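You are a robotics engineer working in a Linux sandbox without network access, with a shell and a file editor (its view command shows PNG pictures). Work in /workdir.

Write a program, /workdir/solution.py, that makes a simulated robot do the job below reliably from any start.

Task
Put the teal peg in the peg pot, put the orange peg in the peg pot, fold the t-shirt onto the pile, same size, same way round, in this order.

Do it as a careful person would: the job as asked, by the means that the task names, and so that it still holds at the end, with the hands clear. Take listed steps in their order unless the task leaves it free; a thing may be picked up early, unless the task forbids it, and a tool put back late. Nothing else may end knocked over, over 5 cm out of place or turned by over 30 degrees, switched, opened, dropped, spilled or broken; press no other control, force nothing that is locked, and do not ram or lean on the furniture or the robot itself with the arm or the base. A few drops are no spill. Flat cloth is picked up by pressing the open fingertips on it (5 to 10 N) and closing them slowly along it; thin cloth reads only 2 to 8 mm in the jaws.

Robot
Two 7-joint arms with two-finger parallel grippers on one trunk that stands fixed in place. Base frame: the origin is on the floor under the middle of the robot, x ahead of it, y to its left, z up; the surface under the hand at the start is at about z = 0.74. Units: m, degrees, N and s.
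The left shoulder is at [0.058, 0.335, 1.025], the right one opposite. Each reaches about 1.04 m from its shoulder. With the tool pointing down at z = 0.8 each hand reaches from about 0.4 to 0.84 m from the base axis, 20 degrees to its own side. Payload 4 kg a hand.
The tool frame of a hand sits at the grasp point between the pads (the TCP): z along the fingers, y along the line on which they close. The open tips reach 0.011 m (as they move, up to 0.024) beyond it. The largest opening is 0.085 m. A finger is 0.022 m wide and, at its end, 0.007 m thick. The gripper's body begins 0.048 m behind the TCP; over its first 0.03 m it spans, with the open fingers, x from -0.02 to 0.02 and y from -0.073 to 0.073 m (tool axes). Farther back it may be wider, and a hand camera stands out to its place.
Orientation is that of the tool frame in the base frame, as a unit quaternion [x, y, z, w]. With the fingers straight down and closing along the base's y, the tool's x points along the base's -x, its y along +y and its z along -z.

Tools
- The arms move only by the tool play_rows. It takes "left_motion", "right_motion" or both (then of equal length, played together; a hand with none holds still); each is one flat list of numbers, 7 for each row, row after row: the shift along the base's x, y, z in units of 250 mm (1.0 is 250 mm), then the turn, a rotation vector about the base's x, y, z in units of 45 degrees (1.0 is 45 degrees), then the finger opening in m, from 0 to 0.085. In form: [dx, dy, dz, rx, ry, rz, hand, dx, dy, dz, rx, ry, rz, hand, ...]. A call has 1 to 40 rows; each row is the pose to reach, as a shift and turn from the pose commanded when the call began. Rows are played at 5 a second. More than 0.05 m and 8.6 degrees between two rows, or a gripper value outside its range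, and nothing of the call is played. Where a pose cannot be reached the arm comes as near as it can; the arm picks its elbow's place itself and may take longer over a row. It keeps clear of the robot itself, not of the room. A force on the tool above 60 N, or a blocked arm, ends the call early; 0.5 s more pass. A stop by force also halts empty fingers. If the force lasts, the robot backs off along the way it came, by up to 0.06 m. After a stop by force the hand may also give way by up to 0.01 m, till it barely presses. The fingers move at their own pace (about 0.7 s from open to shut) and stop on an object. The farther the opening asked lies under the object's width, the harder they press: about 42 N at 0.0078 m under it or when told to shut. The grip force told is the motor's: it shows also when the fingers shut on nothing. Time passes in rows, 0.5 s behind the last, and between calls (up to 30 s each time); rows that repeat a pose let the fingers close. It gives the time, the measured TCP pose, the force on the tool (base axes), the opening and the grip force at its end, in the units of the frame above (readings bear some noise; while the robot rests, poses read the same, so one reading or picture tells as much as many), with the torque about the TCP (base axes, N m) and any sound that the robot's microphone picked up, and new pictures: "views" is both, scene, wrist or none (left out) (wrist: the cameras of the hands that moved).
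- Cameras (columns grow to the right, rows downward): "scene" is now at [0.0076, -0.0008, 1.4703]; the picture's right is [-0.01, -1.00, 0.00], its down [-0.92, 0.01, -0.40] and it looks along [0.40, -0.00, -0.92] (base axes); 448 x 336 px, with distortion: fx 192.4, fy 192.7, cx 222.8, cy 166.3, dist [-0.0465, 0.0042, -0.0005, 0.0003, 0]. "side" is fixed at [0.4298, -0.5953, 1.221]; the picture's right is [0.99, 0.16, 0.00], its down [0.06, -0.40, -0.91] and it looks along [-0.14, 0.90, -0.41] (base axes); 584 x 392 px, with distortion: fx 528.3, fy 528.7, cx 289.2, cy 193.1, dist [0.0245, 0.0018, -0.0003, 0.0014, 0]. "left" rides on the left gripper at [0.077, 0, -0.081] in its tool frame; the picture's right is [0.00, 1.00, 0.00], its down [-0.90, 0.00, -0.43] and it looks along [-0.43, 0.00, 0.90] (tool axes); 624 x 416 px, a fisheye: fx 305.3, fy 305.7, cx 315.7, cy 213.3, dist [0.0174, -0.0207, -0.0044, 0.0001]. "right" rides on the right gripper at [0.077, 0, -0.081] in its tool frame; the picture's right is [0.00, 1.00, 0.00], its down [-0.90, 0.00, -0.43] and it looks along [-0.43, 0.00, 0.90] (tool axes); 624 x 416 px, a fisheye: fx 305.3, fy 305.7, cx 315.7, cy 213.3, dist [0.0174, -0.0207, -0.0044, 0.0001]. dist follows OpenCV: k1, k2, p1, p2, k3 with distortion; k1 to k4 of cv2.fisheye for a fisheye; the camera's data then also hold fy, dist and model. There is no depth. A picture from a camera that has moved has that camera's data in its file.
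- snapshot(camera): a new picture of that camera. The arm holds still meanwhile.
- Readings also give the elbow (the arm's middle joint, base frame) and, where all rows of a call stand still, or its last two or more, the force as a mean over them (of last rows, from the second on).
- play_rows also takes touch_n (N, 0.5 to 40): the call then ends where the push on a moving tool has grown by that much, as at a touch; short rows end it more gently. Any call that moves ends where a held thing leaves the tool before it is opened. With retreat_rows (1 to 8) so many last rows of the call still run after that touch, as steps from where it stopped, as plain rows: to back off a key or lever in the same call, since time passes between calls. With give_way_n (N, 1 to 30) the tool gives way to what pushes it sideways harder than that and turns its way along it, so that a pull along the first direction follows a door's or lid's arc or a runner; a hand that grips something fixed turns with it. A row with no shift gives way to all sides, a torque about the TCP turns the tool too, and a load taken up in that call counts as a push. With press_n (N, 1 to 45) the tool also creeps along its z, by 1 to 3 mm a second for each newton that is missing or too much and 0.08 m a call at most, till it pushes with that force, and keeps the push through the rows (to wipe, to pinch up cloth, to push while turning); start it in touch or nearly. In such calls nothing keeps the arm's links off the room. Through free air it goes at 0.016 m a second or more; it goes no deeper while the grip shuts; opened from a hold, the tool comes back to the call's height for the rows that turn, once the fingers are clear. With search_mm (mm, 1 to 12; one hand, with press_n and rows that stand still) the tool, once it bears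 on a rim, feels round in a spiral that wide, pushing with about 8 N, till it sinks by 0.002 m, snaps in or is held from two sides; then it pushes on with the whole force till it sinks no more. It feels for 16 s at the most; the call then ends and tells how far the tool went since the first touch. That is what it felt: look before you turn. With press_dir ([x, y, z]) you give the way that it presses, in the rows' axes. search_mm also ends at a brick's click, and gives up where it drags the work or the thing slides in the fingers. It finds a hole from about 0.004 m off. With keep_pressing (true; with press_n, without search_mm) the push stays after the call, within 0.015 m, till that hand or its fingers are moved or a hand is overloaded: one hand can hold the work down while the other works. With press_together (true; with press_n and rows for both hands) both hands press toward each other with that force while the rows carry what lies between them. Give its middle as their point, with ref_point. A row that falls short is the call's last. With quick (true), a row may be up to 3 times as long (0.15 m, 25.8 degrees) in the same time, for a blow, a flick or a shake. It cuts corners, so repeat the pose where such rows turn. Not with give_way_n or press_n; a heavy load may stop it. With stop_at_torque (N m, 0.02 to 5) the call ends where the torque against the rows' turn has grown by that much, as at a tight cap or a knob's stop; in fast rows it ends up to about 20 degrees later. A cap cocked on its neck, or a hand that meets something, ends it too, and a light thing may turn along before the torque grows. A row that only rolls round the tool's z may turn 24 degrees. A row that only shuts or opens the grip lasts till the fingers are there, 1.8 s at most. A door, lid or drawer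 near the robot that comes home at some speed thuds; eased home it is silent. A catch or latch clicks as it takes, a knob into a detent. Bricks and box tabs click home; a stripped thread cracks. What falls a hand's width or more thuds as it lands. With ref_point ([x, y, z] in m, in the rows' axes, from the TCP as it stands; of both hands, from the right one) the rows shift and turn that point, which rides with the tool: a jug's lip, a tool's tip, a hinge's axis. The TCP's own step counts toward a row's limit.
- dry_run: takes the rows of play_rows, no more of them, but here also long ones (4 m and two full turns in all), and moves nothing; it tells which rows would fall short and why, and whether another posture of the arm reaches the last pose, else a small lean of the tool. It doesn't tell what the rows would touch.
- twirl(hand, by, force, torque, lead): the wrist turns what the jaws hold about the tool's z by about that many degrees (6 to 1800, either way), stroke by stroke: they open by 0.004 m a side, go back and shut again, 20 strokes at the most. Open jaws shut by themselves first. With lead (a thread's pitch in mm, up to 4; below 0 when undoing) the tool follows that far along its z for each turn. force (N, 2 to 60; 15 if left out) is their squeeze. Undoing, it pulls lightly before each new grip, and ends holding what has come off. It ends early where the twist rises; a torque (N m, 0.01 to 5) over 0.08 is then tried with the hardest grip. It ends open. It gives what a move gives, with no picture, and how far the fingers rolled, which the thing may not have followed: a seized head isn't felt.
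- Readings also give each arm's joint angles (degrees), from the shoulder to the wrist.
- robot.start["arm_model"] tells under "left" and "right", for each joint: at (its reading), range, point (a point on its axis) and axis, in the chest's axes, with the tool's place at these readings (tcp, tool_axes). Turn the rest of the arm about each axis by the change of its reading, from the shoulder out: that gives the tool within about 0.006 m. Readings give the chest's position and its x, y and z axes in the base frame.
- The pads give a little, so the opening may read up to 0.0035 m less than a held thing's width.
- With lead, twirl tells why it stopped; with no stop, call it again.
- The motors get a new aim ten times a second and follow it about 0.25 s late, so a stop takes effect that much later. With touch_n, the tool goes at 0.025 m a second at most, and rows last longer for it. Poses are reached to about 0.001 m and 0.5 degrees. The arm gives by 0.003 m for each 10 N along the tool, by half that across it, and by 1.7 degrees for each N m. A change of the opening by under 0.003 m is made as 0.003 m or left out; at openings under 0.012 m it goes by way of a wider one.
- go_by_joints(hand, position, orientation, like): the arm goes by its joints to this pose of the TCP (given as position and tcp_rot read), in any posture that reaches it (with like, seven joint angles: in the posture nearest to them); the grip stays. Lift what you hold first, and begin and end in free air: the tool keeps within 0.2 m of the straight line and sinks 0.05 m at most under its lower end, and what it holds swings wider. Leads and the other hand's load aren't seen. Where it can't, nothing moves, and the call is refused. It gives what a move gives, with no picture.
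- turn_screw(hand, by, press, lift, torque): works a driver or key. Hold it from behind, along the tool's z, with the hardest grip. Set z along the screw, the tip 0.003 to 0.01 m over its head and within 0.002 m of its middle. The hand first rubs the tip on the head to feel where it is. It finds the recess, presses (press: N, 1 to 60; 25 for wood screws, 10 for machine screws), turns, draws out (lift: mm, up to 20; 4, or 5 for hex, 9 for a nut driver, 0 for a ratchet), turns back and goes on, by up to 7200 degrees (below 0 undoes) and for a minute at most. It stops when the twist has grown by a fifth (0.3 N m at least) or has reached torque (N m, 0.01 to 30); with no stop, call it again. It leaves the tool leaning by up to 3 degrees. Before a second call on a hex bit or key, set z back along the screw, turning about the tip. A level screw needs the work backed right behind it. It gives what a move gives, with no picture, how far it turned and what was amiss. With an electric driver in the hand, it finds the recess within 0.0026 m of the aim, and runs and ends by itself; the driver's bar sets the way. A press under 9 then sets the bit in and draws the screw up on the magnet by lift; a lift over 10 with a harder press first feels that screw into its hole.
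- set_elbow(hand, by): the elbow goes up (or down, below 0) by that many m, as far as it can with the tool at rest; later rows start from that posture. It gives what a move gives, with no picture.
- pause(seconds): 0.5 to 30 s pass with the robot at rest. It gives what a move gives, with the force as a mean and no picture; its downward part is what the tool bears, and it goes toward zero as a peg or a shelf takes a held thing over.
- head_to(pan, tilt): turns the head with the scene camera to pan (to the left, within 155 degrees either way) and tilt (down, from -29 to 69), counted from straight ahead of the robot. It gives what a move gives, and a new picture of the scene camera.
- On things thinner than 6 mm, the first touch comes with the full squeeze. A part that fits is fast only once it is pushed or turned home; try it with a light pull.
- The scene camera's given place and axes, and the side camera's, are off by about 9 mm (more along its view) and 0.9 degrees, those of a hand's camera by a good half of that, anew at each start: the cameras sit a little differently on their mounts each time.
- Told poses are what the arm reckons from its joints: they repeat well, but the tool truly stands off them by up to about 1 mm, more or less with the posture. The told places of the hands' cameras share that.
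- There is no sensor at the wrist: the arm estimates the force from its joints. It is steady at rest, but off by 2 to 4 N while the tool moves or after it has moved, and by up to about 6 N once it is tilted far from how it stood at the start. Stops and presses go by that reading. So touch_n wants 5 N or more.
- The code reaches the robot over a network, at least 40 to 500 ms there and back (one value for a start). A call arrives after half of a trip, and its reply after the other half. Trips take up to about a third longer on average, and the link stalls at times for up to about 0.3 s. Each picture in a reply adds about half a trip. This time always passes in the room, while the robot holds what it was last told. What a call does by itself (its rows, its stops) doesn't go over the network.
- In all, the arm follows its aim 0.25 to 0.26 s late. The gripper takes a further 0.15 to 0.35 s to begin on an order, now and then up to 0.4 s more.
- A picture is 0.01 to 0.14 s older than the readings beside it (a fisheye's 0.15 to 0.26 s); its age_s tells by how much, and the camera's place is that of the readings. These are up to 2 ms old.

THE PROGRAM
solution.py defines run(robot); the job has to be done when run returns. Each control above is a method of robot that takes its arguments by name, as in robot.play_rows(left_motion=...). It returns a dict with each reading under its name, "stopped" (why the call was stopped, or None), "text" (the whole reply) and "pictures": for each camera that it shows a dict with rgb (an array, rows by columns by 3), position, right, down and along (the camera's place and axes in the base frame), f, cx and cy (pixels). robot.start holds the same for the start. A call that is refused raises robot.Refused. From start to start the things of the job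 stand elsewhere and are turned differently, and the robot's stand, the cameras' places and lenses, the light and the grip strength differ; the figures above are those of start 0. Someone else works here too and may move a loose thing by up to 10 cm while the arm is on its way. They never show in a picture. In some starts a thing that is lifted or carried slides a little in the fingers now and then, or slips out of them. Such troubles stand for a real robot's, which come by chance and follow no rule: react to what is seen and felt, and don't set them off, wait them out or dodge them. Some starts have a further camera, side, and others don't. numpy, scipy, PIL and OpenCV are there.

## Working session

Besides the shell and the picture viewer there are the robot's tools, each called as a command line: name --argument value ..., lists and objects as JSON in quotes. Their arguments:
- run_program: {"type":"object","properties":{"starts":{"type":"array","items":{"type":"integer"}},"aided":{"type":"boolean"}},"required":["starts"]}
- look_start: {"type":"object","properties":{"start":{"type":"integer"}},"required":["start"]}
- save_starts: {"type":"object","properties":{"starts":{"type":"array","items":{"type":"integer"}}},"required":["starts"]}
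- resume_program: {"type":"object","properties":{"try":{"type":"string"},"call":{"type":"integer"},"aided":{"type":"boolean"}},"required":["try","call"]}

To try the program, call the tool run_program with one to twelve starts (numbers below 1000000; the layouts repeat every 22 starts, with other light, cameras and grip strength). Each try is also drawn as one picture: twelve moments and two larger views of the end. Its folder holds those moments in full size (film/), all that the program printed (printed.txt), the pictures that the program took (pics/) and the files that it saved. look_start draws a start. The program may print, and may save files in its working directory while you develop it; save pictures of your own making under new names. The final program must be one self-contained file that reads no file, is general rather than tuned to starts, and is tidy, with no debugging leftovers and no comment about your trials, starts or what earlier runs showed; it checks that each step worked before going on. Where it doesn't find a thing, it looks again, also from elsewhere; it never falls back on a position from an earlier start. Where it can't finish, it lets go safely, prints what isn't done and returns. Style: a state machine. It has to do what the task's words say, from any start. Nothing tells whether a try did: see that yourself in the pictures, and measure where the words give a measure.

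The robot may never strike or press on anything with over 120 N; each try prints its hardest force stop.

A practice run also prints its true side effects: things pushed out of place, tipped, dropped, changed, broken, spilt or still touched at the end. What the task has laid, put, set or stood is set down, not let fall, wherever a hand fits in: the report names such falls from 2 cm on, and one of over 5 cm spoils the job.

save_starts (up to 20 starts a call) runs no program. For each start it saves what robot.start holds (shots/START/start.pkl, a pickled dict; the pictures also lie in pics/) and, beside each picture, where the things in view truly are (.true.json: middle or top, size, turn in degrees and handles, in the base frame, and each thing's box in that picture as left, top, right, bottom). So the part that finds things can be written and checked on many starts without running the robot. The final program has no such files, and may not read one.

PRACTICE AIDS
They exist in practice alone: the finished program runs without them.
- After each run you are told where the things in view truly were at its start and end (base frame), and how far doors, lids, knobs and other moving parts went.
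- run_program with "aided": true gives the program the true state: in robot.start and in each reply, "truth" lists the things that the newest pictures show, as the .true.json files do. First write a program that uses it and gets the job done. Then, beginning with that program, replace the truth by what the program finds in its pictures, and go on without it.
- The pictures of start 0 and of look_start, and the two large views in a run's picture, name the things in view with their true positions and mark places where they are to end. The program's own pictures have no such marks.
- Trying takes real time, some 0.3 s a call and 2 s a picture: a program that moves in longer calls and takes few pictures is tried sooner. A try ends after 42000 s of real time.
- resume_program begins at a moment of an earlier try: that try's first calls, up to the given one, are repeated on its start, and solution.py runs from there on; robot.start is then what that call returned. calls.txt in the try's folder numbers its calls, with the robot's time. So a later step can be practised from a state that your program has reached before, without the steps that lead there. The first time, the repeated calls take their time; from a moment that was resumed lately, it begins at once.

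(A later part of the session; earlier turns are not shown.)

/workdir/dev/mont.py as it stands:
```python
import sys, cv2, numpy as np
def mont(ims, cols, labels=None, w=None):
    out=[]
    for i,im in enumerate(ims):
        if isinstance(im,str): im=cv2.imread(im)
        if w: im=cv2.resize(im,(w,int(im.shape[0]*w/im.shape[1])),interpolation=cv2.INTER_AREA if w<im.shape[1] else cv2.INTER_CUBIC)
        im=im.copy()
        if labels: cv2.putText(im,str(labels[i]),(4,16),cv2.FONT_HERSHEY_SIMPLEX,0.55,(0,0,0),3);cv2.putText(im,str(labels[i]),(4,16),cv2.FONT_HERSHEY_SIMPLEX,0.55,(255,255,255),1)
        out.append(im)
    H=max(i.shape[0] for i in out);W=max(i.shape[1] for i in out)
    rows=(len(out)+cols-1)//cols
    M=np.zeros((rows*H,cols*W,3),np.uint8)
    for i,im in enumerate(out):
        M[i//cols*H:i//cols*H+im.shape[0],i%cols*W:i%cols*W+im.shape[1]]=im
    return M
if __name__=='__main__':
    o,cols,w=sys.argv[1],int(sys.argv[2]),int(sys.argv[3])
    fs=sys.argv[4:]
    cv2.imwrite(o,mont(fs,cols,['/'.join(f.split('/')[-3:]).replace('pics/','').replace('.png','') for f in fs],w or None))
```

View /workdir/tmp/m1.png

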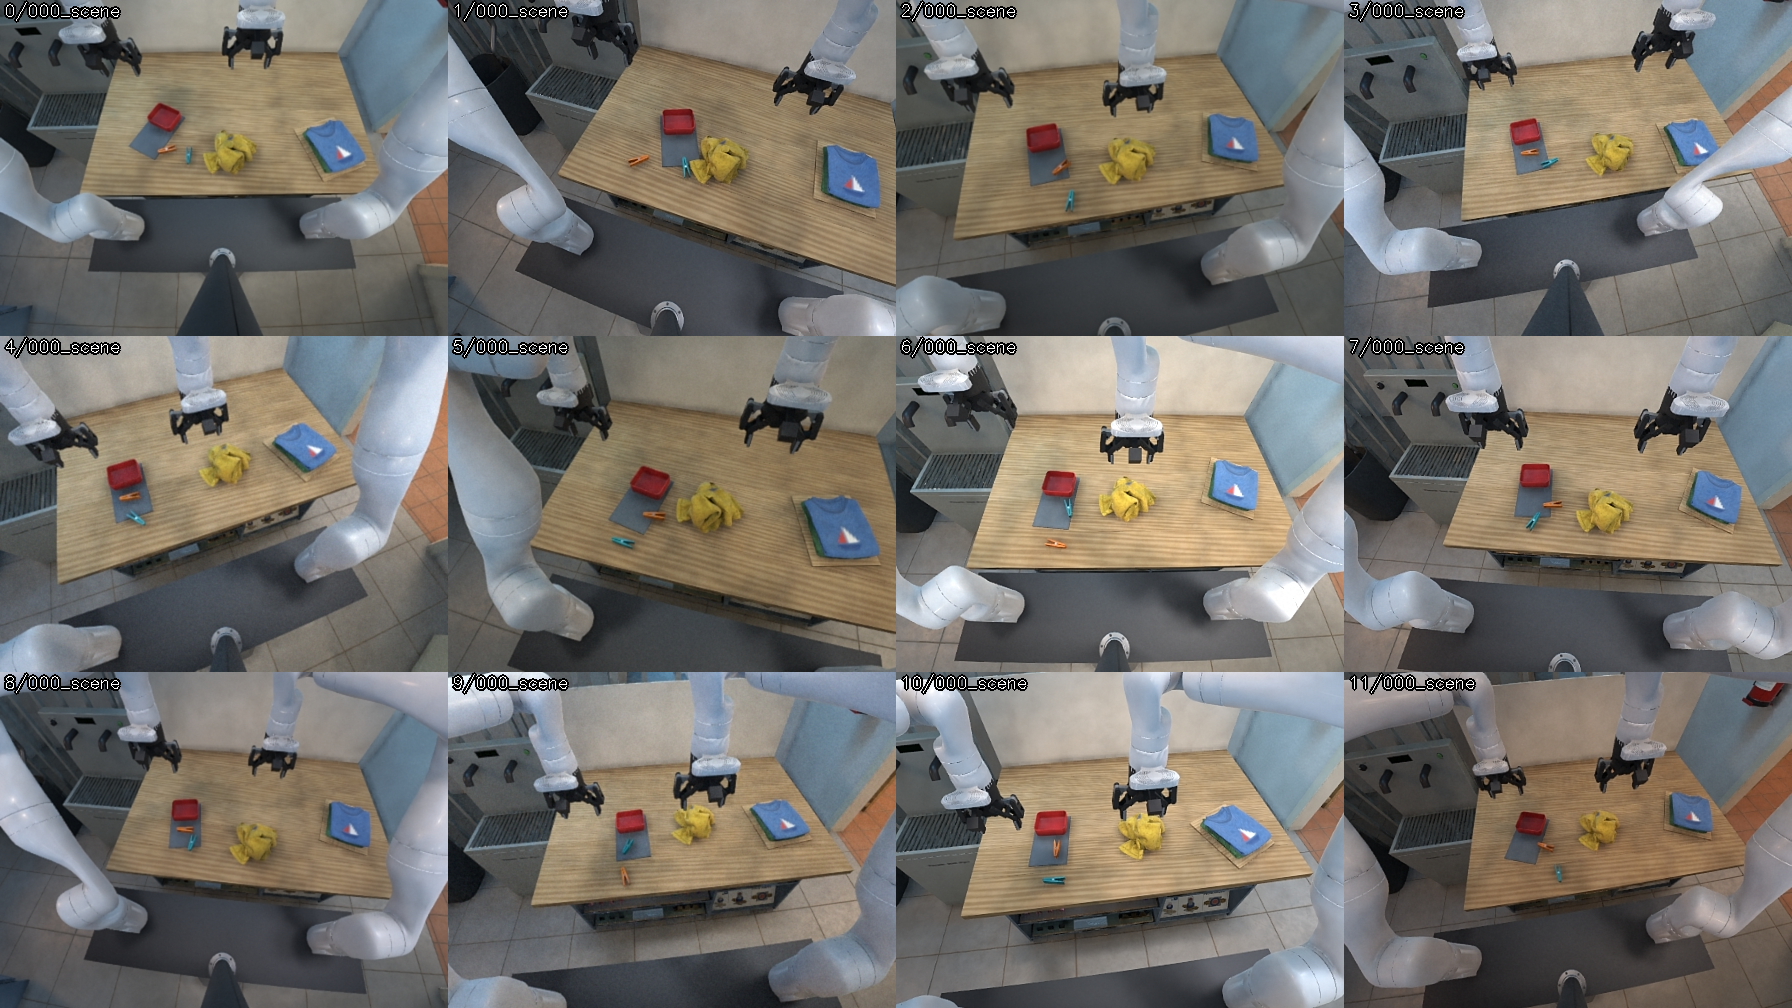

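View /workdir/tmp/m2.png

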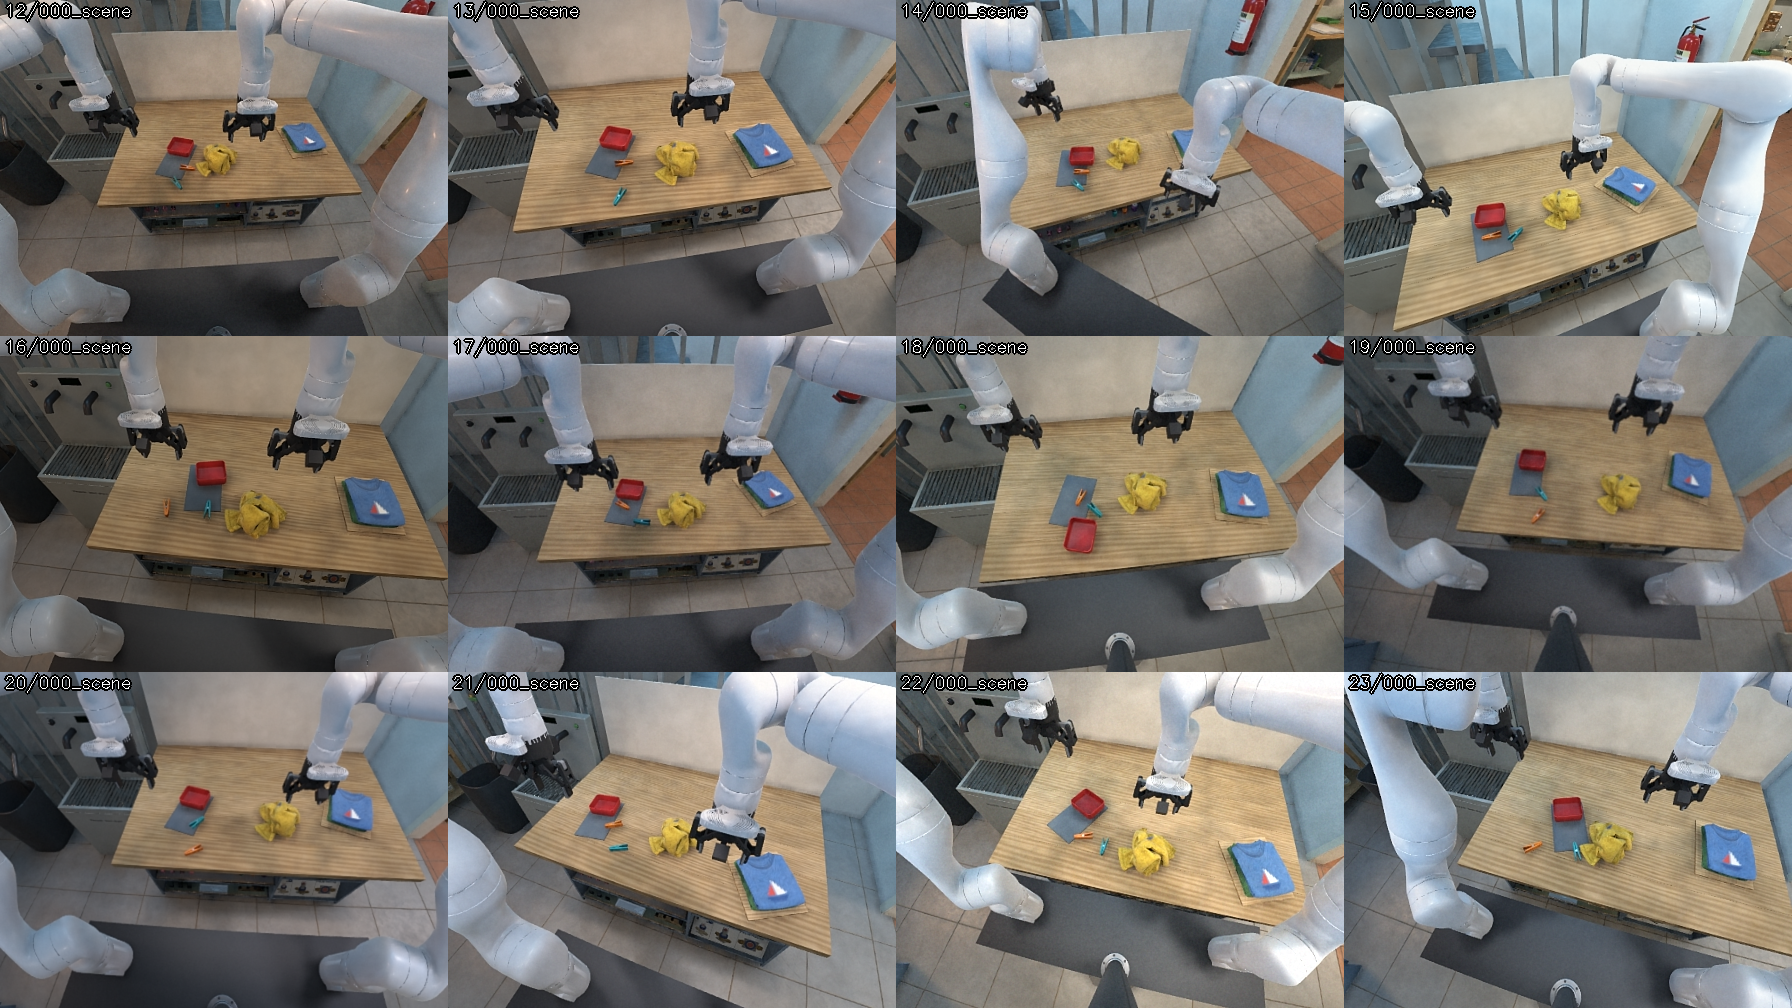

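```bash
cd /workdir; python3 - <<'E'
import json,pickle,os,numpy as np
for s in range(23):
    T={}
    for c in ['scene','left','right','side']:
        f=f'shots/{s}/pics/000_{c}.true.json'
        if os.path.exists(f):
            for t in json.load(open(f))['things']:
                T[(t['name'],'top' in t)]=t
    t=T[('yellow t-shirt',False)]
    c=np.array(t['centre']);oc=np.array(t['own_corners'])-c;n=np.array(t['neck'])-c
    a=np.arctan2(n[1],n[0]);R=np.array([[np.cos(a),np.sin(a)],[-np.sin(a),np.cos(a)]])
    print(s,round(np.degrees(a)),np.round(oc[:,:2]@R.T,3).tolist(),np.round(np.linalg.norm(n[:2]),3))
    if s in(1,20,21):
        for k,v in T.items(): print('   ',v)
E
python3 dev/mont.py tmp/m1.png 3 0 $(for i in 1 2 3 4 5 6; do echo shots/$i/pics/000_right.png; done) $(for i in 1 2 3 ; do echo shots/$i/pics/000_side.png; done)
```

```text
0 4 [[-0.046, 0.006], [-0.008, -0.01], [0.026, -0.081], [0.008, 0.105]] 0.055
1 26 [[-0.046, 0.006], [-0.008, -0.01], [0.025, -0.081], [0.005, 0.103]] 0.055
    {'name': 'teal peg', 'centre': [0.398, 0.088, 0.753], 'size': [0.076, 0.022, 0.017], 'yaw': -152.0, 'tilt': 7, 'foot_top_z': [0.74, 0.767], 'box': [310, 258, 354, 276]}
    {'name': 'peg pot', 'top': [0.575, 0.172, 0.75], 'size': [0.11, 0.09], 'yaw': -68.0}
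    {'name': 'orange peg', 'centre': [0.375, 0.255, 0.748], 'size': [0.076, 0.022, 0.017], 'yaw': 132.0, 'tilt': 0, 'foot_top_z': [0.74, 0.757], 'box': [291, 306, 316, 350]}
    {'name': 'yellow t-shirt', 'centre': [0.469, -0.026, 0.775], 'corners': [[0.389, -0.068, 0.742], [0.544, -0.115, 0.751], [0.559, 0.044, 0.741], [0.403, 0.067, 0.746]], 'top_z': 0.858, 'own_corners': [[0.425, -0.04, 0.743], [0.466, -0.039, 0.741], [0.527, -0.088, 0.741], [0.429, 0.069, 0.747]], 'lies_open': 0.21, 'neck': [0.519, -0.002, 0.747], 'box': [265, 185, 367, 261]}
    {'name': 'peg pot', 'centre': [0.575, 0.172, 0.766], 'size': [0.12, 0.1, 0.04], 'yaw': -68.0, 'tilt': 0, 'foot_top_z': [0.746, 0.786], 'box': [183, 231, 253, 286]}
    {'name': 'folded blue t-shirt', 'centre': [0.551, -0.474, 0.78], 'size': [0.189, 0.229, 0.021], 'yaw': -91.0, 'tilt': 0, 'foot_top_z': [0.77, 0.791], 'box': [319, 140, 405, 168]}
    {'name': 'peg mat', 'centre': [0.515, 0.148, 0.743], 'size': [0.14, 0.24, 0.006], 'yaw': -68.0, 'tilt': 0, 'foot_top_z': [0.74, 0.746], 'box': [178, 250, 325, 299]}
    {'name': 'folded green t-shirt', 'centre': [0.561, -0.472, 0.759], 'size': [0.189, 0.229, 0.021], 'yaw': -93.0, 'tilt': 0, 'foot_top_z': [0.747, 0.771], 'box': [315, 158, 403, 177]}
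    {'name': 'clothes board', 'centre': [0.556, -0.47, 0.744], 'size': [0.21, 0.26, 0.009], 'yaw': -92.0, 'tilt': 0, 'foot_top_z': [0.74, 0.749], 'box': [301, 155, 413, 186]}
2 7 [[-0.045, 0.007], [-0.008, -0.01], [0.024, -0.082], [0.008, 0.104]] 0.054
3 9 [[-0.046, 0.007], [-0.008, -0.011], [0.026, -0.081], [0.007, 0.104]] 0.055
4 -3 [[-0.046, 0.006], [-0.008, -0.01], [0.025, -0.082], [0.006, 0.104]] 0.055
5 -6 [[-0.045, 0.007], [-0.008, -0.01], [0.025, -0.082], [0.009, 0.105]] 0.055
6 -8 [[-0.046, 0.008], [-0.008, -0.01], [0.024, -0.081], [0.009, 0.104]] 0.056
7 5 [[-0.046, 0.006], [-0.007, -0.01], [0.027, -0.082], [0.007, 0.104]] 0.055
8 22 [[-0.045, 0.007], [-0.008, -0.011], [0.026, -0.082], [0.007, 0.104]] 0.055
9 25 [[-0.046, 0.007], [-0.008, -0.011], [0.025, -0.081], [0.007, 0.104]] 0.055
10 30 [[-0.045, 0.006], [-0.007, -0.011], [0.027, -0.081], [0.006, 0.104]] 0.056
11 25 [[-0.046, 0.007], [-0.008, -0.011], [0.024, -0.082], [0.008, 0.104]] 0.055
12 12 [[-0.046, 0.006], [-0.007, -0.011], [0.026, -0.082], [0.007, 0.104]] 0.055
13 28 [[-0.045, 0.006], [-0.008, -0.011], [0.026, -0.082], [0.007, 0.104]] 0.055
14 61 [[-0.045, 0.006], [-0.008, -0.011], [0.026, -0.082], [0.007, 0.105]] 0.056
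15 28 [[-0.045, 0.006], [-0.008, -0.011], [0.026, -0.082], [0.007, 0.104]] 0.055
16 -4 [[-0.046, 0.006], [-0.007, -0.011], [0.027, -0.081], [0.008, 0.104]] 0.056
17 -4 [[-0.047, 0.006], [-0.008, -0.011], [0.026, -0.081], [0.005, 0.104]] 0.055
18 13 [[-0.046, 0.006], [-0.007, -0.011], [0.026, -0.083], [0.008, 0.104]] 0.055
19 28 [[-0.045, 0.006], [-0.008, -0.011], [0.026, -0.082], [0.007, 0.104]] 0.055
20 24 [[-0.046, 0.007], [-0.008, -0.011], [0.025, -0.081], [0.008, 0.105]] 0.055
    {'name': 'teal peg', 'centre': [0.593, 0.146, 0.754], 'size': [0.076, 0.022, 0.017], 'yaw': 137.0, 'tilt': 0, 'foot_top_z': [0.746, 0.763], 'box': [187, 284, 204, 314]}
    {'name': 'peg pot', 'top': [0.725, 0.173, 0.75], 'size': [0.11, 0.09], 'yaw': -106.0}
    {'name': 'orange peg', 'centre': [0.455, 0.146, 0.748], 'size': [0.076, 0.022, 0.017], 'yaw': -58.0, 'tilt': 0, 'foot_top_z': [0.74, 0.757], 'box': [259, 308, 279, 344]}
    {'name': 'yellow t-shirt', 'centre': [0.626, -0.208, 0.775], 'corners': [[0.544, -0.246, 0.742], [0.697, -0.3, 0.751], [0.719, -0.142, 0.741], [0.563, -0.112, 0.745]], 'top_z': 0.858, 'own_corners': [[0.581, -0.22, 0.743], [0.623, -0.221, 0.741], [0.682, -0.272, 0.741], [0.591, -0.109, 0.741]], 'lies_open': 0.2, 'neck': [0.676, -0.186, 0.747], 'box': [259, 195, 361, 266]}
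    {'name': 'peg mat', 'centre': [0.662, 0.191, 0.743], 'size': [0.14, 0.24, 0.006], 'yaw': -106.0, 'tilt': 0, 'foot_top_z': [0.74, 0.746], 'box': [74, 284, 222, 348]}
    {'name': 'peg pot', 'centre': [0.725, 0.173, 0.766], 'size': [0.12, 0.1, 0.04], 'yaw': -106.0, 'tilt': 0, 'foot_top_z': [0.746, 0.786], 'box': [80, 253, 173, 305]}
    {'name': 'folded blue t-shirt', 'centre': [0.698, -0.53, 0.78], 'size': [0.189, 0.229, 0.021], 'yaw': -106.0, 'tilt': 0, 'foot_top_z': [0.77, 0.791], 'box': [339, 191, 417, 214]}
    {'name': 'folded green t-shirt', 'centre': [0.708, -0.529, 0.759], 'size': [0.189, 0.229, 0.021], 'yaw': -109.0, 'tilt': 0, 'foot_top_z': [0.747, 0.771], 'box': [352, 208, 414, 223]}
21 20 [[-0.046, 0.006], [-0.008, -0.01], [0.027, -0.081], [0.006, 0.104]] 0.055
    {'name': 'teal peg', 'centre': [0.519, 0.437, 0.748], 'size': [0.076, 0.022, 0.017], 'yaw': -60.0, 'tilt': 0, 'foot_top_z': [0.74, 0.757], 'box': [299, 248, 341, 265]}
    {'name': 'peg pot', 'top': [0.712, 0.61, 0.75], 'size': [0.11, 0.09], 'yaw': -83.0}
    {'name': 'orange peg', 'centre': [0.624, 0.519, 0.753], 'size': [0.076, 0.022, 0.017], 'yaw': -47.0, 'tilt': 8, 'foot_top_z': [0.74, 0.767], 'box': [295, 288, 344, 307]}
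    {'name': 'yellow t-shirt', 'centre': [0.648, 0.234, 0.775], 'corners': [[0.565, 0.2, 0.742], [0.714, 0.139, 0.751], [0.744, 0.295, 0.741], [0.59, 0.333, 0.745]], 'top_z': 0.858, 'own_corners': [[0.603, 0.224, 0.743], [0.644, 0.222, 0.741], [0.701, 0.167, 0.741], [0.618, 0.334, 0.741]], 'lies_open': 0.2, 'neck': [0.7, 0.253, 0.746], 'box': [137, 189, 256, 282]}
    {'name': 'folded blue t-shirt', 'centre': [0.563, -0.138, 0.78], 'size': [0.189, 0.229, 0.021], 'yaw': -61.0, 'tilt': 0, 'foot_top_z': [0.77, 0.791], 'box': [77, 160, 179, 196]}
    {'name': 'folded green t-shirt', 'centre': [0.569, -0.133, 0.759], 'size': [0.189, 0.229, 0.021], 'yaw': -64.0, 'tilt': 0, 'foot_top_z': [0.747, 0.771], 'box': [79, 172, 182, 205]}
    {'name': 'clothes board', 'centre': [0.565, -0.131, 0.744], 'size': [0.21, 0.26, 0.009], 'yaw': -62.0, 'tilt': 0, 'foot_top_z': [0.74, 0.749], 'box': [62, 175, 193, 217]}
22 4 [[-0.046, 0.006], [-0.008, -0.01], [0.026, -0.081], [0.008, 0.105]] 0.055
```

View /workdir/tmp/m1.png

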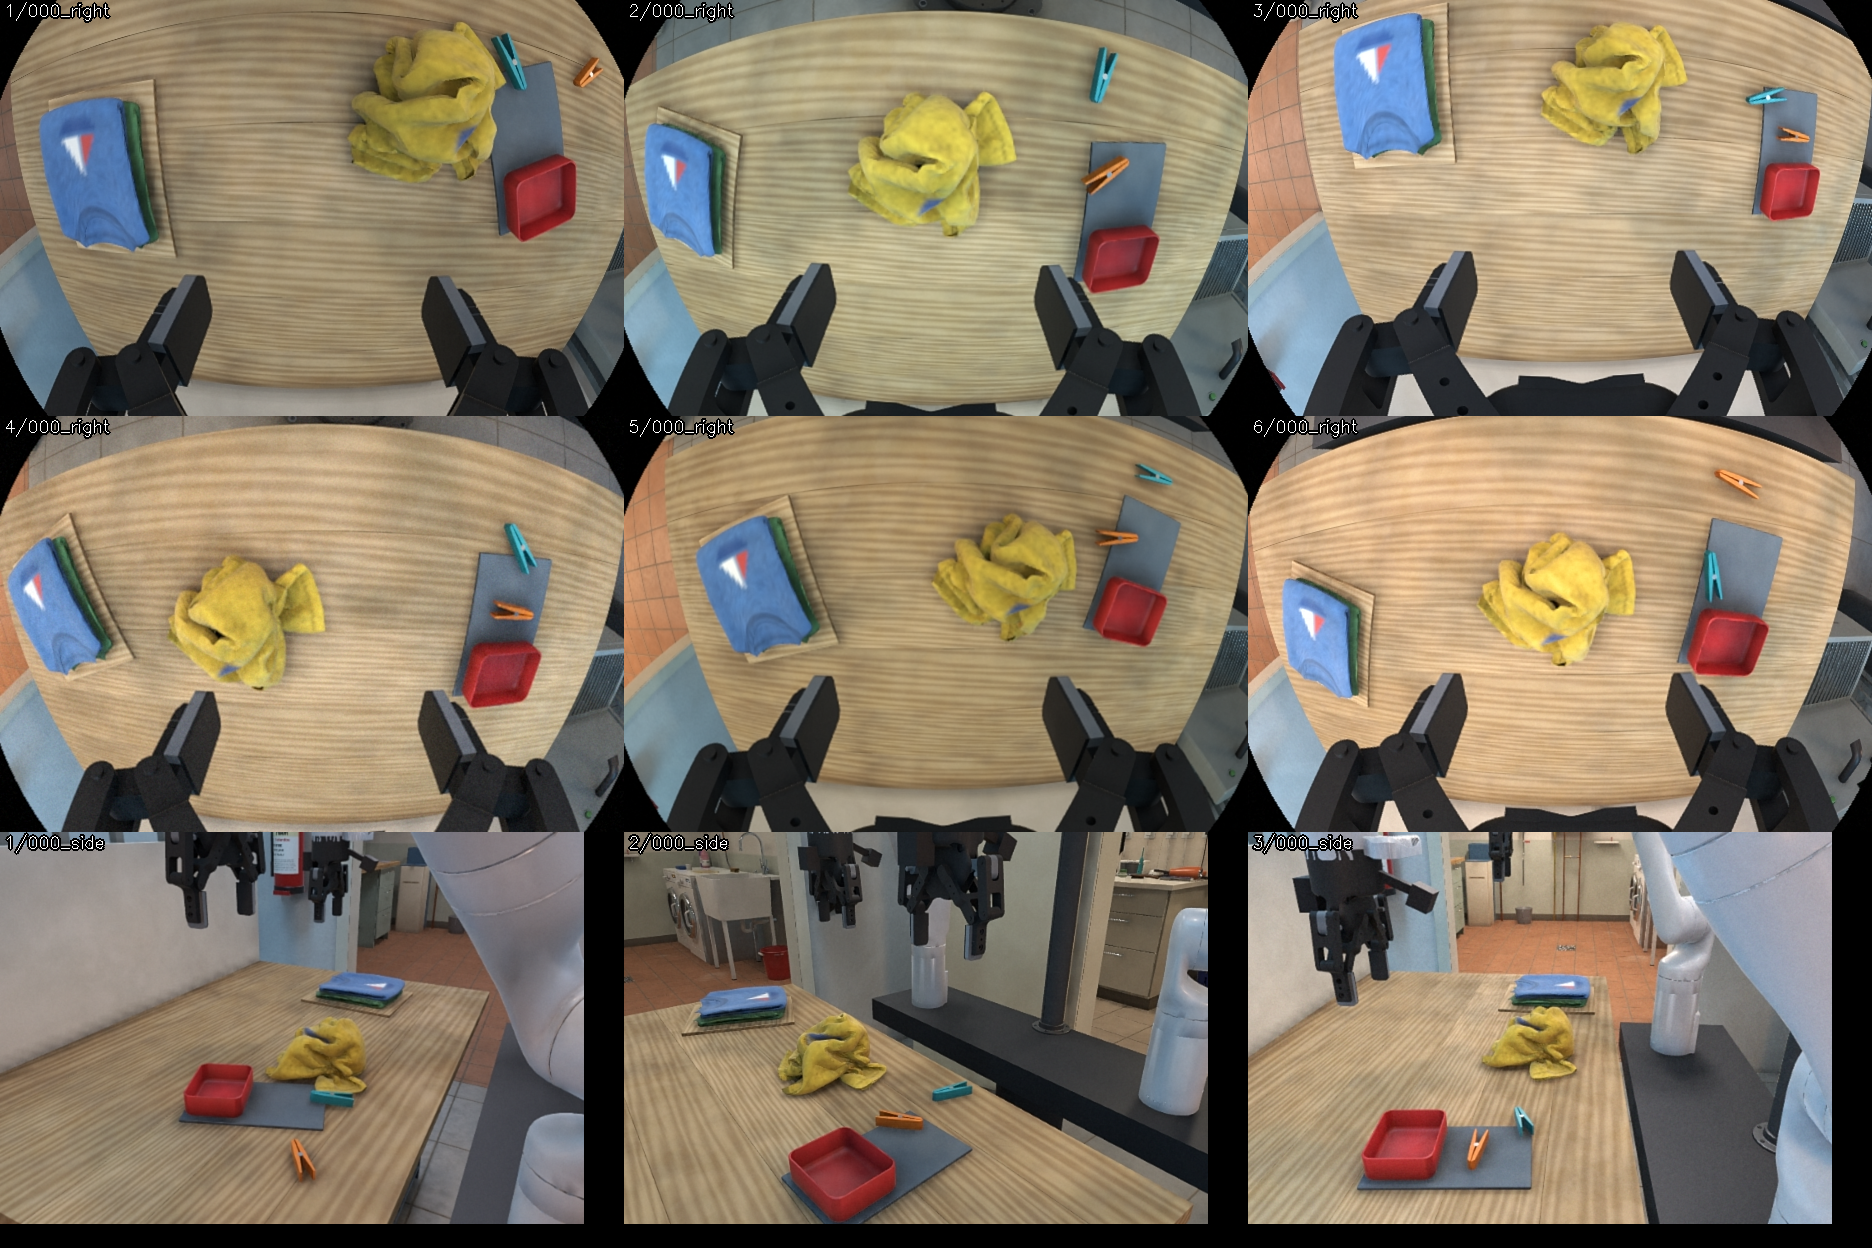

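View /workdir/runs/002_start1/pics/000_scene.png

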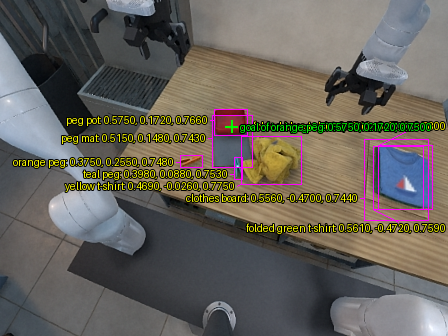

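```bash
cd /workdir; cat > dev/base.py <<'E'
import math, time
import numpy as np
import cv2
from scipy.spatial.transform import Rotation as Rot, Slerp

HANDS = ("left", "right")
DOWN = Rot.from_quat([0, 1, 0, 0])


def down(yaw=0.0):
    return Rot.from_euler("z", yaw, degrees=True) * DOWN


class Arms:
    def __init__(self, robot):
        self.robot = robot
        self.last = robot.start
        self.pos = {h: np.array(robot.start[h + "_position"], float) for h in HANDS}
        self.rot = {h: Rot.from_quat(robot.start[h + "_tcp_rot"]) for h in HANDS}
        self.grip = {h: 0.085 if robot.start[h + "_gripper_width"] > 0.08 else (0.0 if robot.start[h + "_grasp_force"] > 10 else robot.start[h + "_gripper_width"]) for h in HANDS}

    def sync(self, h):
        self.pos[h] = np.array(self.last[h + "_position"], float)
        self.rot[h] = Rot.from_quat(self.last[h + "_tcp_rot"])

    def play(self, paths, **kw):
        """paths: hand -> list of (pos, rot, grip), one per row."""
        n = max(len(p) for p in paths.values())
        paths = {h: list(p) + [p[-1]] * (n - len(p)) for h, p in paths.items()}
        views = kw.pop("views", None)
        for a in range(0, n, 40):
            args = dict(kw)
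            if views and a + 40 >= n:
                args["views"] = views
            for h, p in paths.items():
                rows = []
                for pos, rot, g in p[a:a + 40]:
                    rows += list((pos - self.pos[h]) / 0.25) + list((rot * self.rot[h].inv()).as_rotvec(degrees=True) / 45) + [g]
                args[h + "_motion"] = [float(v) for v in rows]
            r = self.last = self.robot.play_rows(**args)
            for h, p in paths.items():
                self.pos[h], self.rot[h], self.grip[h] = p[min(a + 40, n) - 1]
                err = np.linalg.norm(self.pos[h] - r[h + "_position"])
                if r["stopped"] or "press_n" in kw or err > 0.01:
                    self.sync(h)
            if r["stopped"]:
                break
        return r

    def go(self, step=0.04, turn=7.5, hold=0, rows=1, **kw):
        goals = {h: kw.pop(h) for h in HANDS if h in kw}
        n = rows
        full = {}
        for h, g in goals.items():
            g = list(g) + [None] * (3 - len(g))
            p = self.pos[h] if g[0] is None else np.array(g[0], float)
            R = self.rot[h] if g[1] is None else g[1]
            w = self.grip[h] if g[2] is None else g[2]
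            full[h] = (p, R, w)
            n = max(n, math.ceil(np.linalg.norm(p - self.pos[h]) / step), math.ceil(np.degrees((R * self.rot[h].inv()).magnitude()) / turn))
        paths = {}
        for h, (p, R, w) in full.items():
            rv = (R * self.rot[h].inv()).as_rotvec()
            paths[h] = [(self.pos[h] + (p - self.pos[h]) * t, Rot.from_rotvec(rv * t) * self.rot[h], self.grip[h] + (w - self.grip[h]) * t) for t in np.arange(1, n + 1) / n]
            paths[h] += [paths[h][-1]] * hold
        return self.play(paths, **kw)


def shirt(r):
    for t in r.get("truth", []) or []:
        if "t-shirt" in t["name"] and "folded" not in t["name"]:
            return t


def brief(r, tag=""):
    print(tag, "t", r["time_s"], "stop", r["stopped"], *[f"| {h[0]} {r[h+'_position']} F{r[h+'_wrist_force']} w{r[h+'_gripper_width']} g{r[h+'_grasp_force']}" for h in HANDS])
E
cat > dev/e1.py <<'E'
def run(robot):
    import os
    print(os.getcwd(), [a for a in dir(robot) if not a.startswith('_')])
    A = Arms(robot)
    t0 = time.time()
    s = shirt(robot.start); print(robot.start['truth'])
    c = np.array(s['centre'])
    r = A.go(left=([0.45, 0.40, 1.05],), right=([c[0] + 0.02, c[1], 0.92],), views='wrist'); print(r['text']); print(time.time() - t0)
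    r = A.go(right=([c[0], c[1], 0.82],)); brief(r); print(time.time() - t0)
    r = A.go(right=(None, None, 0.0), rows=5, hold=3); brief(r); print(time.time() - t0)
    r = A.go(right=([c[0]+0.05, c[1], 1.25],), hold=3, views='both'); print(r['text']); print(shirt(r)); print(time.time() - t0)
    r = robot.head_to(pan=-10, tilt=40); print(shirt(r)); print(time.time() - t0)
E
cat dev/base.py dev/e1.py > solution.py
```

```text
(no output)
```

run_program --starts '[2]' --aided true

```text
start 2: the program ran to its end; ended at 25 s after 5 calls; force stops 0; side effects: washing tee is still touched; picture: runs/004_start2/film.png
truly, at the start (base frame, m): teal peg middle [0.346, 0.082, 0.748], turned 167.0 degrees; peg pot top [0.616, 0.165, 0.75], turned -85.0 degrees; orange peg middle [0.478, 0.106, 0.754], turned -52.0 degrees; yellow t-shirt middle [0.473, -0.146, 0.775], its own corners (two of the hem, then the upper outer ends) [[0.427, -0.145, 0.743], [0.466, -0.157, 0.741], [0.507, -0.224, 0.741], [0.468, -0.042, 0.741]], the middle of its top edge [0.527, -0.139, 0.746], 20% lying open; peg mat middle [0.552, 0.159, 0.743], turned -85.0 degrees; peg pot middle [0.616, 0.165, 0.766], turned -85.0 degrees
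truly, at the end (base frame, m): teal peg middle [0.346, 0.082, 0.748], turned 167.0 degrees; peg pot top [0.616, 0.165, 0.75], turned -85.0 degrees; orange peg middle [0.478, 0.106, 0.754], turned -52.0 degrees; yellow t-shirt middle [0.526, -0.141, 1.133], its own corners (two of the hem, then the upper outer ends) [[0.513, -0.148, 1.079], [0.543, -0.136, 1.055], [0.552, -0.188, 1.011], [0.502, -0.096, 1.0]], the middle of its top edge [0.601, -0.132, 1.105], 14% lying open; peg mat middle [0.552, 0.159, 0.743], turned -85.0 degrees; peg pot middle [0.616, 0.165, 0.766], turned -85.0 degrees
 -0.1]
right_ft_torque: [-0.01, -0.2, 0.04]
right_gripper_width: 0.0853
right_grasp_force: 0.1
right_joint angles: [2.0, 32.8, -32.6, 92.0, 19.5, 60.8, 140.0]
right_elbow: [0.2849, -0.329, 1.3798]
left joints allow a turn about the tool's z of: [50.0, -360.0]
right joints allow a turn about the tool's z of: [360.0, -70.0]
chest position: [-0.0, -0.0, 1.025]
chest axes: [[1.0, 0.0001, 0.0], [-0.0001, 1.0, 0.0], [0.0, 0.0, 1.0]]
head pan, tilt: [-10.2, 58.3]
10.451850414276123
 t 2.9 stop None | l [0.4496, 0.3998, 1.0503] F[0.0, -0.7, 1.9] w0.0853 g0.1 | r [0.4731, -0.1458, 0.8199] F[-2.0, -1.1, 0.8] w0.0853 g0.0
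19.18180274963379
 t 20.3 stop None | l [0.4497, 0.3998, 1.0503] F[0.0, -0.8, 1.9] w0.0853 g0.1 | r [0.4731, -0.1459, 0.8203] F[-1.5, -1.1, 0.6] w0.0081 g34.7
519.2733249664307
time_s: 23.6
left_position: [0.4497, 0.3998, 1.0503]
left_tcp_rot: [-0.001, 1.0, 0.0, 0.0]
left_wrist_force: [0.2, -0.8, 1.9]
left_ft_torque: [0.25, -0.09, -0.07]
left_gripper_width: 0.0853
left_grasp_force: 0.0
left_joint angles: [-58.5, 29.0, -75.1, 90.0, 28.1, 82.8, 161.5]
left_elbow: [0.155, 0.5042, 1.3959]
right_position: [0.5193, -0.1458, 1.2232]
right_tcp_rot: [-0.001, 1.0, 0.001, 0.002]
right_wrist_force: [-0.6, -0.8, -0.5]
right_ft_torque: [0.21, -0.1, 0.02]
right_gripper_width: 0.0081
right_grasp_force: 35.0
right_joint angles: [16.7, 31.6, -15.4, 31.0, 9.0, 117.8, 154.5]
right_elbow: [0.271, -0.2721, 1.3841]
right hand out of reach, approached as far as the arm can: row 11 (row 11: joint 6 at its end (1 is at the shoulder); short by 0.028 m and 0.0 degrees)
right joints allow a turn about the tool's z of: [340.0, -20.0]
chest position: [-0.0, -0.0, 1.025]
chest axes: [[1.0, 0.0, 0.0], [0.0, 1.0, 0.0], [0.0, 0.0, 1.0]]
head pan, tilt: [-10.2, 58.3]
{'name': 'yellow t-shirt', 'centre': [0.526, -0.141, 1.133], 'corners': [[0.447, -0.158, 1.193], [0.58, -0.189, 1.037], [0.648, -0.111, 1.132], [0.443, -0.067, 1.133]], 'top_z': 1.251, 'own_corners': [[0.513, -0.148, 1.08], [0.543, -0.135, 1.055], [0.553, -0.189, 1.011], [0.502, -0.096, 1.001]], 'lies_open': 0.14, 'neck': [0.601, -0.132, 1.105]}
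640.3597631454468
{'name': 'yellow t-shirt', 'centre': [0.526, -0.141, 1.133], 'corners': [[0.447, -0.158, 1.193], [0.597, -0.176, 1.049], [0.648, -0.11, 1.132], [0.444, -0.067, 1.132]], 'top_z': 1.251, 'own_corners': [[0.513, -0.149, 1.079], [0.543, -0.136, 1.055], [0.552, -0.188, 1.011], [0.502, -0.096, 1.0]], 'lies_open': 0.14, 'neck': [0.601, -0.132, 1.105]}
692.0099067687988
```

```bash
cd /workdir; ls -R runs/004_start2; cat runs/004_start2/calls.txt | cut -c1-300; head -30 runs/004_start2/printed.txt; which gcc g++ cc clang tcc rustc go as ld; python3 -c "help('modules')" 2>/dev/null | tr -s ' \n' ' ' | head -c 5000; lscpu | head -20
```

```text
runs/004_start2:
calls.txt
film
film.png
pics
printed.txt
solution.py

runs/004_start2/film:
00_0s.png
01_0s.png
02_20s.png
03_20s.png
04_20s.png
05_24s.png
06_24s.png
07_25s.png
08_25s.png
09_25s.png
10_25s.png
11_25s.png

runs/004_start2/pics:
000_left.json
000_left.png
000_right.json
000_right.png
000_scene.json
000_scene.png
000_side.json
000_side.png
001_left.json
001_left.png
001_right.json
001_right.png
005_right.json
005_right.png
005_scene.json
005_scene.png
006_scene.json
006_scene.png
1 1.7 s play_rows
2 2.9 s play_rows
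3 20.3 s play_rows
4 23.6 s play_rows
5 24.9 s head_to
/workdir/runs/004_start2 ['Refused', 'start']
[{'name': 'teal peg', 'centre': [0.346, 0.082, 0.748], 'size': [0.076, 0.022, 0.017], 'yaw': 167.0, 'tilt': 0, 'foot_top_z': [0.74, 0.757]}, {'name': 'peg pot', 'top': [0.616, 0.165, 0.75], 'size': [0.11, 0.09], 'yaw': -85.0}, {'name': 'orange peg', 'centre': [0.478, 0.106, 0.754], 'size': [0.076, 0.022, 0.017], 'yaw': -52.0, 'tilt': 0, 'foot_top_z': [0.746, 0.763]}, {'name': 'yellow t-shirt', 'centre': [0.473, -0.146, 0.775], 'corners': [[0.384, -0.159, 0.742], [0.514, -0.254, 0.751], [0.581, -0.11, 0.741], [0.448, -0.034, 0.742]], 'top_z': 0.858, 'own_corners': [[0.427, -0.145, 0.743], [0.466, -0.157, 0.741], [0.507, -0.224, 0.741], [0.468, -0.042, 0.741]], 'lies_open': 0.2, 'neck': [0.527, -0.139, 0.746]}, {'name': 'peg mat', 'centre': [0.552, 0.159, 0.743], 'size': [0.14, 0.24, 0.006], 'yaw': -85.0, 'tilt': 0, 'foot_top_z': [0.74, 0.746]}, {'name': 'peg pot', 'centre': [0.616, 0.165, 0.766], 'size': [0.12, 0.1, 0.04], 'yaw': -85.0, 'tilt': 0, 'foot_top_z': [0.746, 0.786]}]
time_s: 1.7
left_position: [0.4498, 0.3999, 1.0503]
left_tcp_rot: [-0.001, 1.0, -0.001, 0.001]
left_wrist_force: [0.3, -0.7, 1.2]
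left_ft_torque: [0.18, -0.07, 0.0]
left_gripper_width: 0.0853
left_grasp_force: 0.0
left_joint angles: [-58.5, 29.0, -75.1, 90.0, 28.1, 82.7, 161.5]
left_elbow: [0.155, 0.5042, 1.3959]
right_position: [0.4928, -0.1457, 0.9197]
right_tcp_rot: [0.0, 1.0, 0.001, 0.0]
right_wrist_force: [-1.7, 0.1, -0.1]
right_ft_torque: [-0.01, -0.2, 0.04]
right_gripper_width: 0.0853
right_grasp_force: 0.1
right_joint angles: [2.0, 32.8, -32.6, 92.0, 19.5, 60.8, 140.0]
right_elbow: [0.2849, -0.329, 1.3798]
left joints allow a turn about the tool's z of: [50.0, -360.0]
right joints allow a turn about the tool's z of: [360.0, -70.0]
chest position: [-0.0, -0.0, 1.025]
chest axes: [[1.0, 0.0001, 0.0], [-0.0001, 1.0, 0.0], [0.0, 0.0, 1.0]]
head pan, tilt: [-10.2, 58.3]
10.451850414276123
 t 2.9 stop None | l [0.4496, 0.3998, 1.0503] F[0.0, -0.7, 1.9] w0.0853 g0.1 | r [0.4731, -0.1458, 0.8199] F[-2.0, -1.1, 0.8] w0.0853 g0.0
19.18180274963379
 t 20.3 stop None | l [0.4497, 0.3998, 1.0503] F[0.0, -0.8, 1.9] w0.0853 g0.1 | r [0.4731, -0.1459, 0.8203] F[-1.5, -1.1, 0.6] w0.0081 g34.7
519.2733249664307
time_s: 23.6
 Please wait a moment while I gather a list of all available modules... OpenGL _statistics fileinput rlcompleter PIL _string fnmatch robot_link __future__ _strptime fractions runpy __hello__ _struct fsspec sched __phello__ _suggestions ftplib scipy _abc _symtable functools secrets _aix_support _sysconfig gc select _android_support _sysconfigdata__linux_x86_64-linux-gnu genericpath selectors _apple_support _testbuffer getopt shelve _ast _testcapi getpass shlex _asyncio _testclinic gettext shutil _bisect _testclinic_limited glfw signal _blake2 _testexternalinspection glob site _bz2 _testimportmultiple graphlib smtplib _codecs _testinternalcapi grp socket _codecs_cn _testlimitedcapi gzip socketserver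 _codecs_hk _testmultiphase hashlib solution _codecs_iso2022 _testsinglephase heapq sqlite3 _codecs_jp _thread hmac sre_compile _codecs_kr _threading_local html sre_constants _codecs_tw _tokenize http sre_parse _collections _tracemalloc idlelib ssl _collections_abc _typing imaplib stat _colorize _uuid importlib statistics _compat_pickle _warnings importlib_resources string _compression _weakref inspect stringprep _contextvars _weakrefset io struct _csv _xxtestfuzz ipaddress subprocess _ctypes _zoneinfo itertools symtable _ctypes_test abc json sys _curses absl keyword sysconfig _curses_panel antigravity linecache syslog _datetime argparse locale tabnanny _dbm array logging tarfile _decimal ast lzma tempfile _elementtree asyncio mailbox termios _functools atexit marshal test _gdbm base64 math textwrap _hashlib bdb mimetypes this _heapq binascii mmap threading _imp bisect modulefinder time _interpchannels builtins mujoco timeit _interpqueues bz2 multiprocessing tkinter _interpreters cProfile netrc token _io calendar ntpath tokenize _ios_support cmath nturl2path tomllib _json cmd numbers trace _locale code numpy traceback _lsprof codecs opcode tracemalloc _lzma codeop operator tty _markupbase collections optparse turtle _md5 colorsys os turtledemo _multibytecodec compileall pathlib types _multiprocessing concurrent pdb typing _opcode configparser pickle typing_extensions _opcode_metadata contextlib pickletools unicodedata _operator contextvars pkgutil unittest _osx_support copy platform urllib _pickle copyreg plistlib uuid _posixshmem csv poplib venv _posixsubprocess ctypes posix warnings _py_abc curses posixpath wave _pydatetime cv2 pprint weakref _pydecimal dataclasses profile webbrowser _pyio datetime pstats wsgiref _pylong dbm pty xml _pyrepl decimal pwd xmlrpc _queue difflib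 py_compile xxlimited _random dis pyclbr xxlimited_35 _sha1 doctest pydoc xxsubtype _sha2 email pydoc_data zipapp _sha3 encodings pyexpat zipfile _signal ensurepip queue zipimport _sitebuiltins enum quopri zipp _socket errno random zlib _sqlite3 etils re zoneinfo _sre faulthandler readline _ssl fcntl reprlib _stat filecmp resource Enter any module name to get more help. Or, type "modules spam" to search for modules whose name or summary contain the string "spam". which: no gcc in (/usr/local/sbin:/usr/local/bin:/usr/sbin:/usr/bin:/sbin:/bin)
which: no g++ in (/usr/local/sbin:/usr/local/bin:/usr/sbin:/usr/bin:/sbin:/bin)
which: no cc in (/usr/local/sbin:/usr/local/bin:/usr/sbin:/usr/bin:/sbin:/bin)
which: no clang in (/usr/local/sbin:/usr/local/bin:/usr/sbin:/usr/bin:/sbin:/bin)
which: no tcc in (/usr/local/sbin:/usr/local/bin:/usr/sbin:/usr/bin:/sbin:/bin)
which: no rustc in (/usr/local/sbin:/usr/local/bin:/usr/sbin:/usr/bin:/sbin:/bin)
which: no go in (/usr/local/sbin:/usr/local/bin:/usr/sbin:/usr/bin:/sbin:/bin)
which: no as in (/usr/local/sbin:/usr/local/bin:/usr/sbin:/usr/bin:/sbin:/bin)
which: no ld in (/usr/local/sbin:/usr/local/bin:/usr/sbin:/usr/bin:/sbin:/bin)
bash: lscpu: command not found
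```

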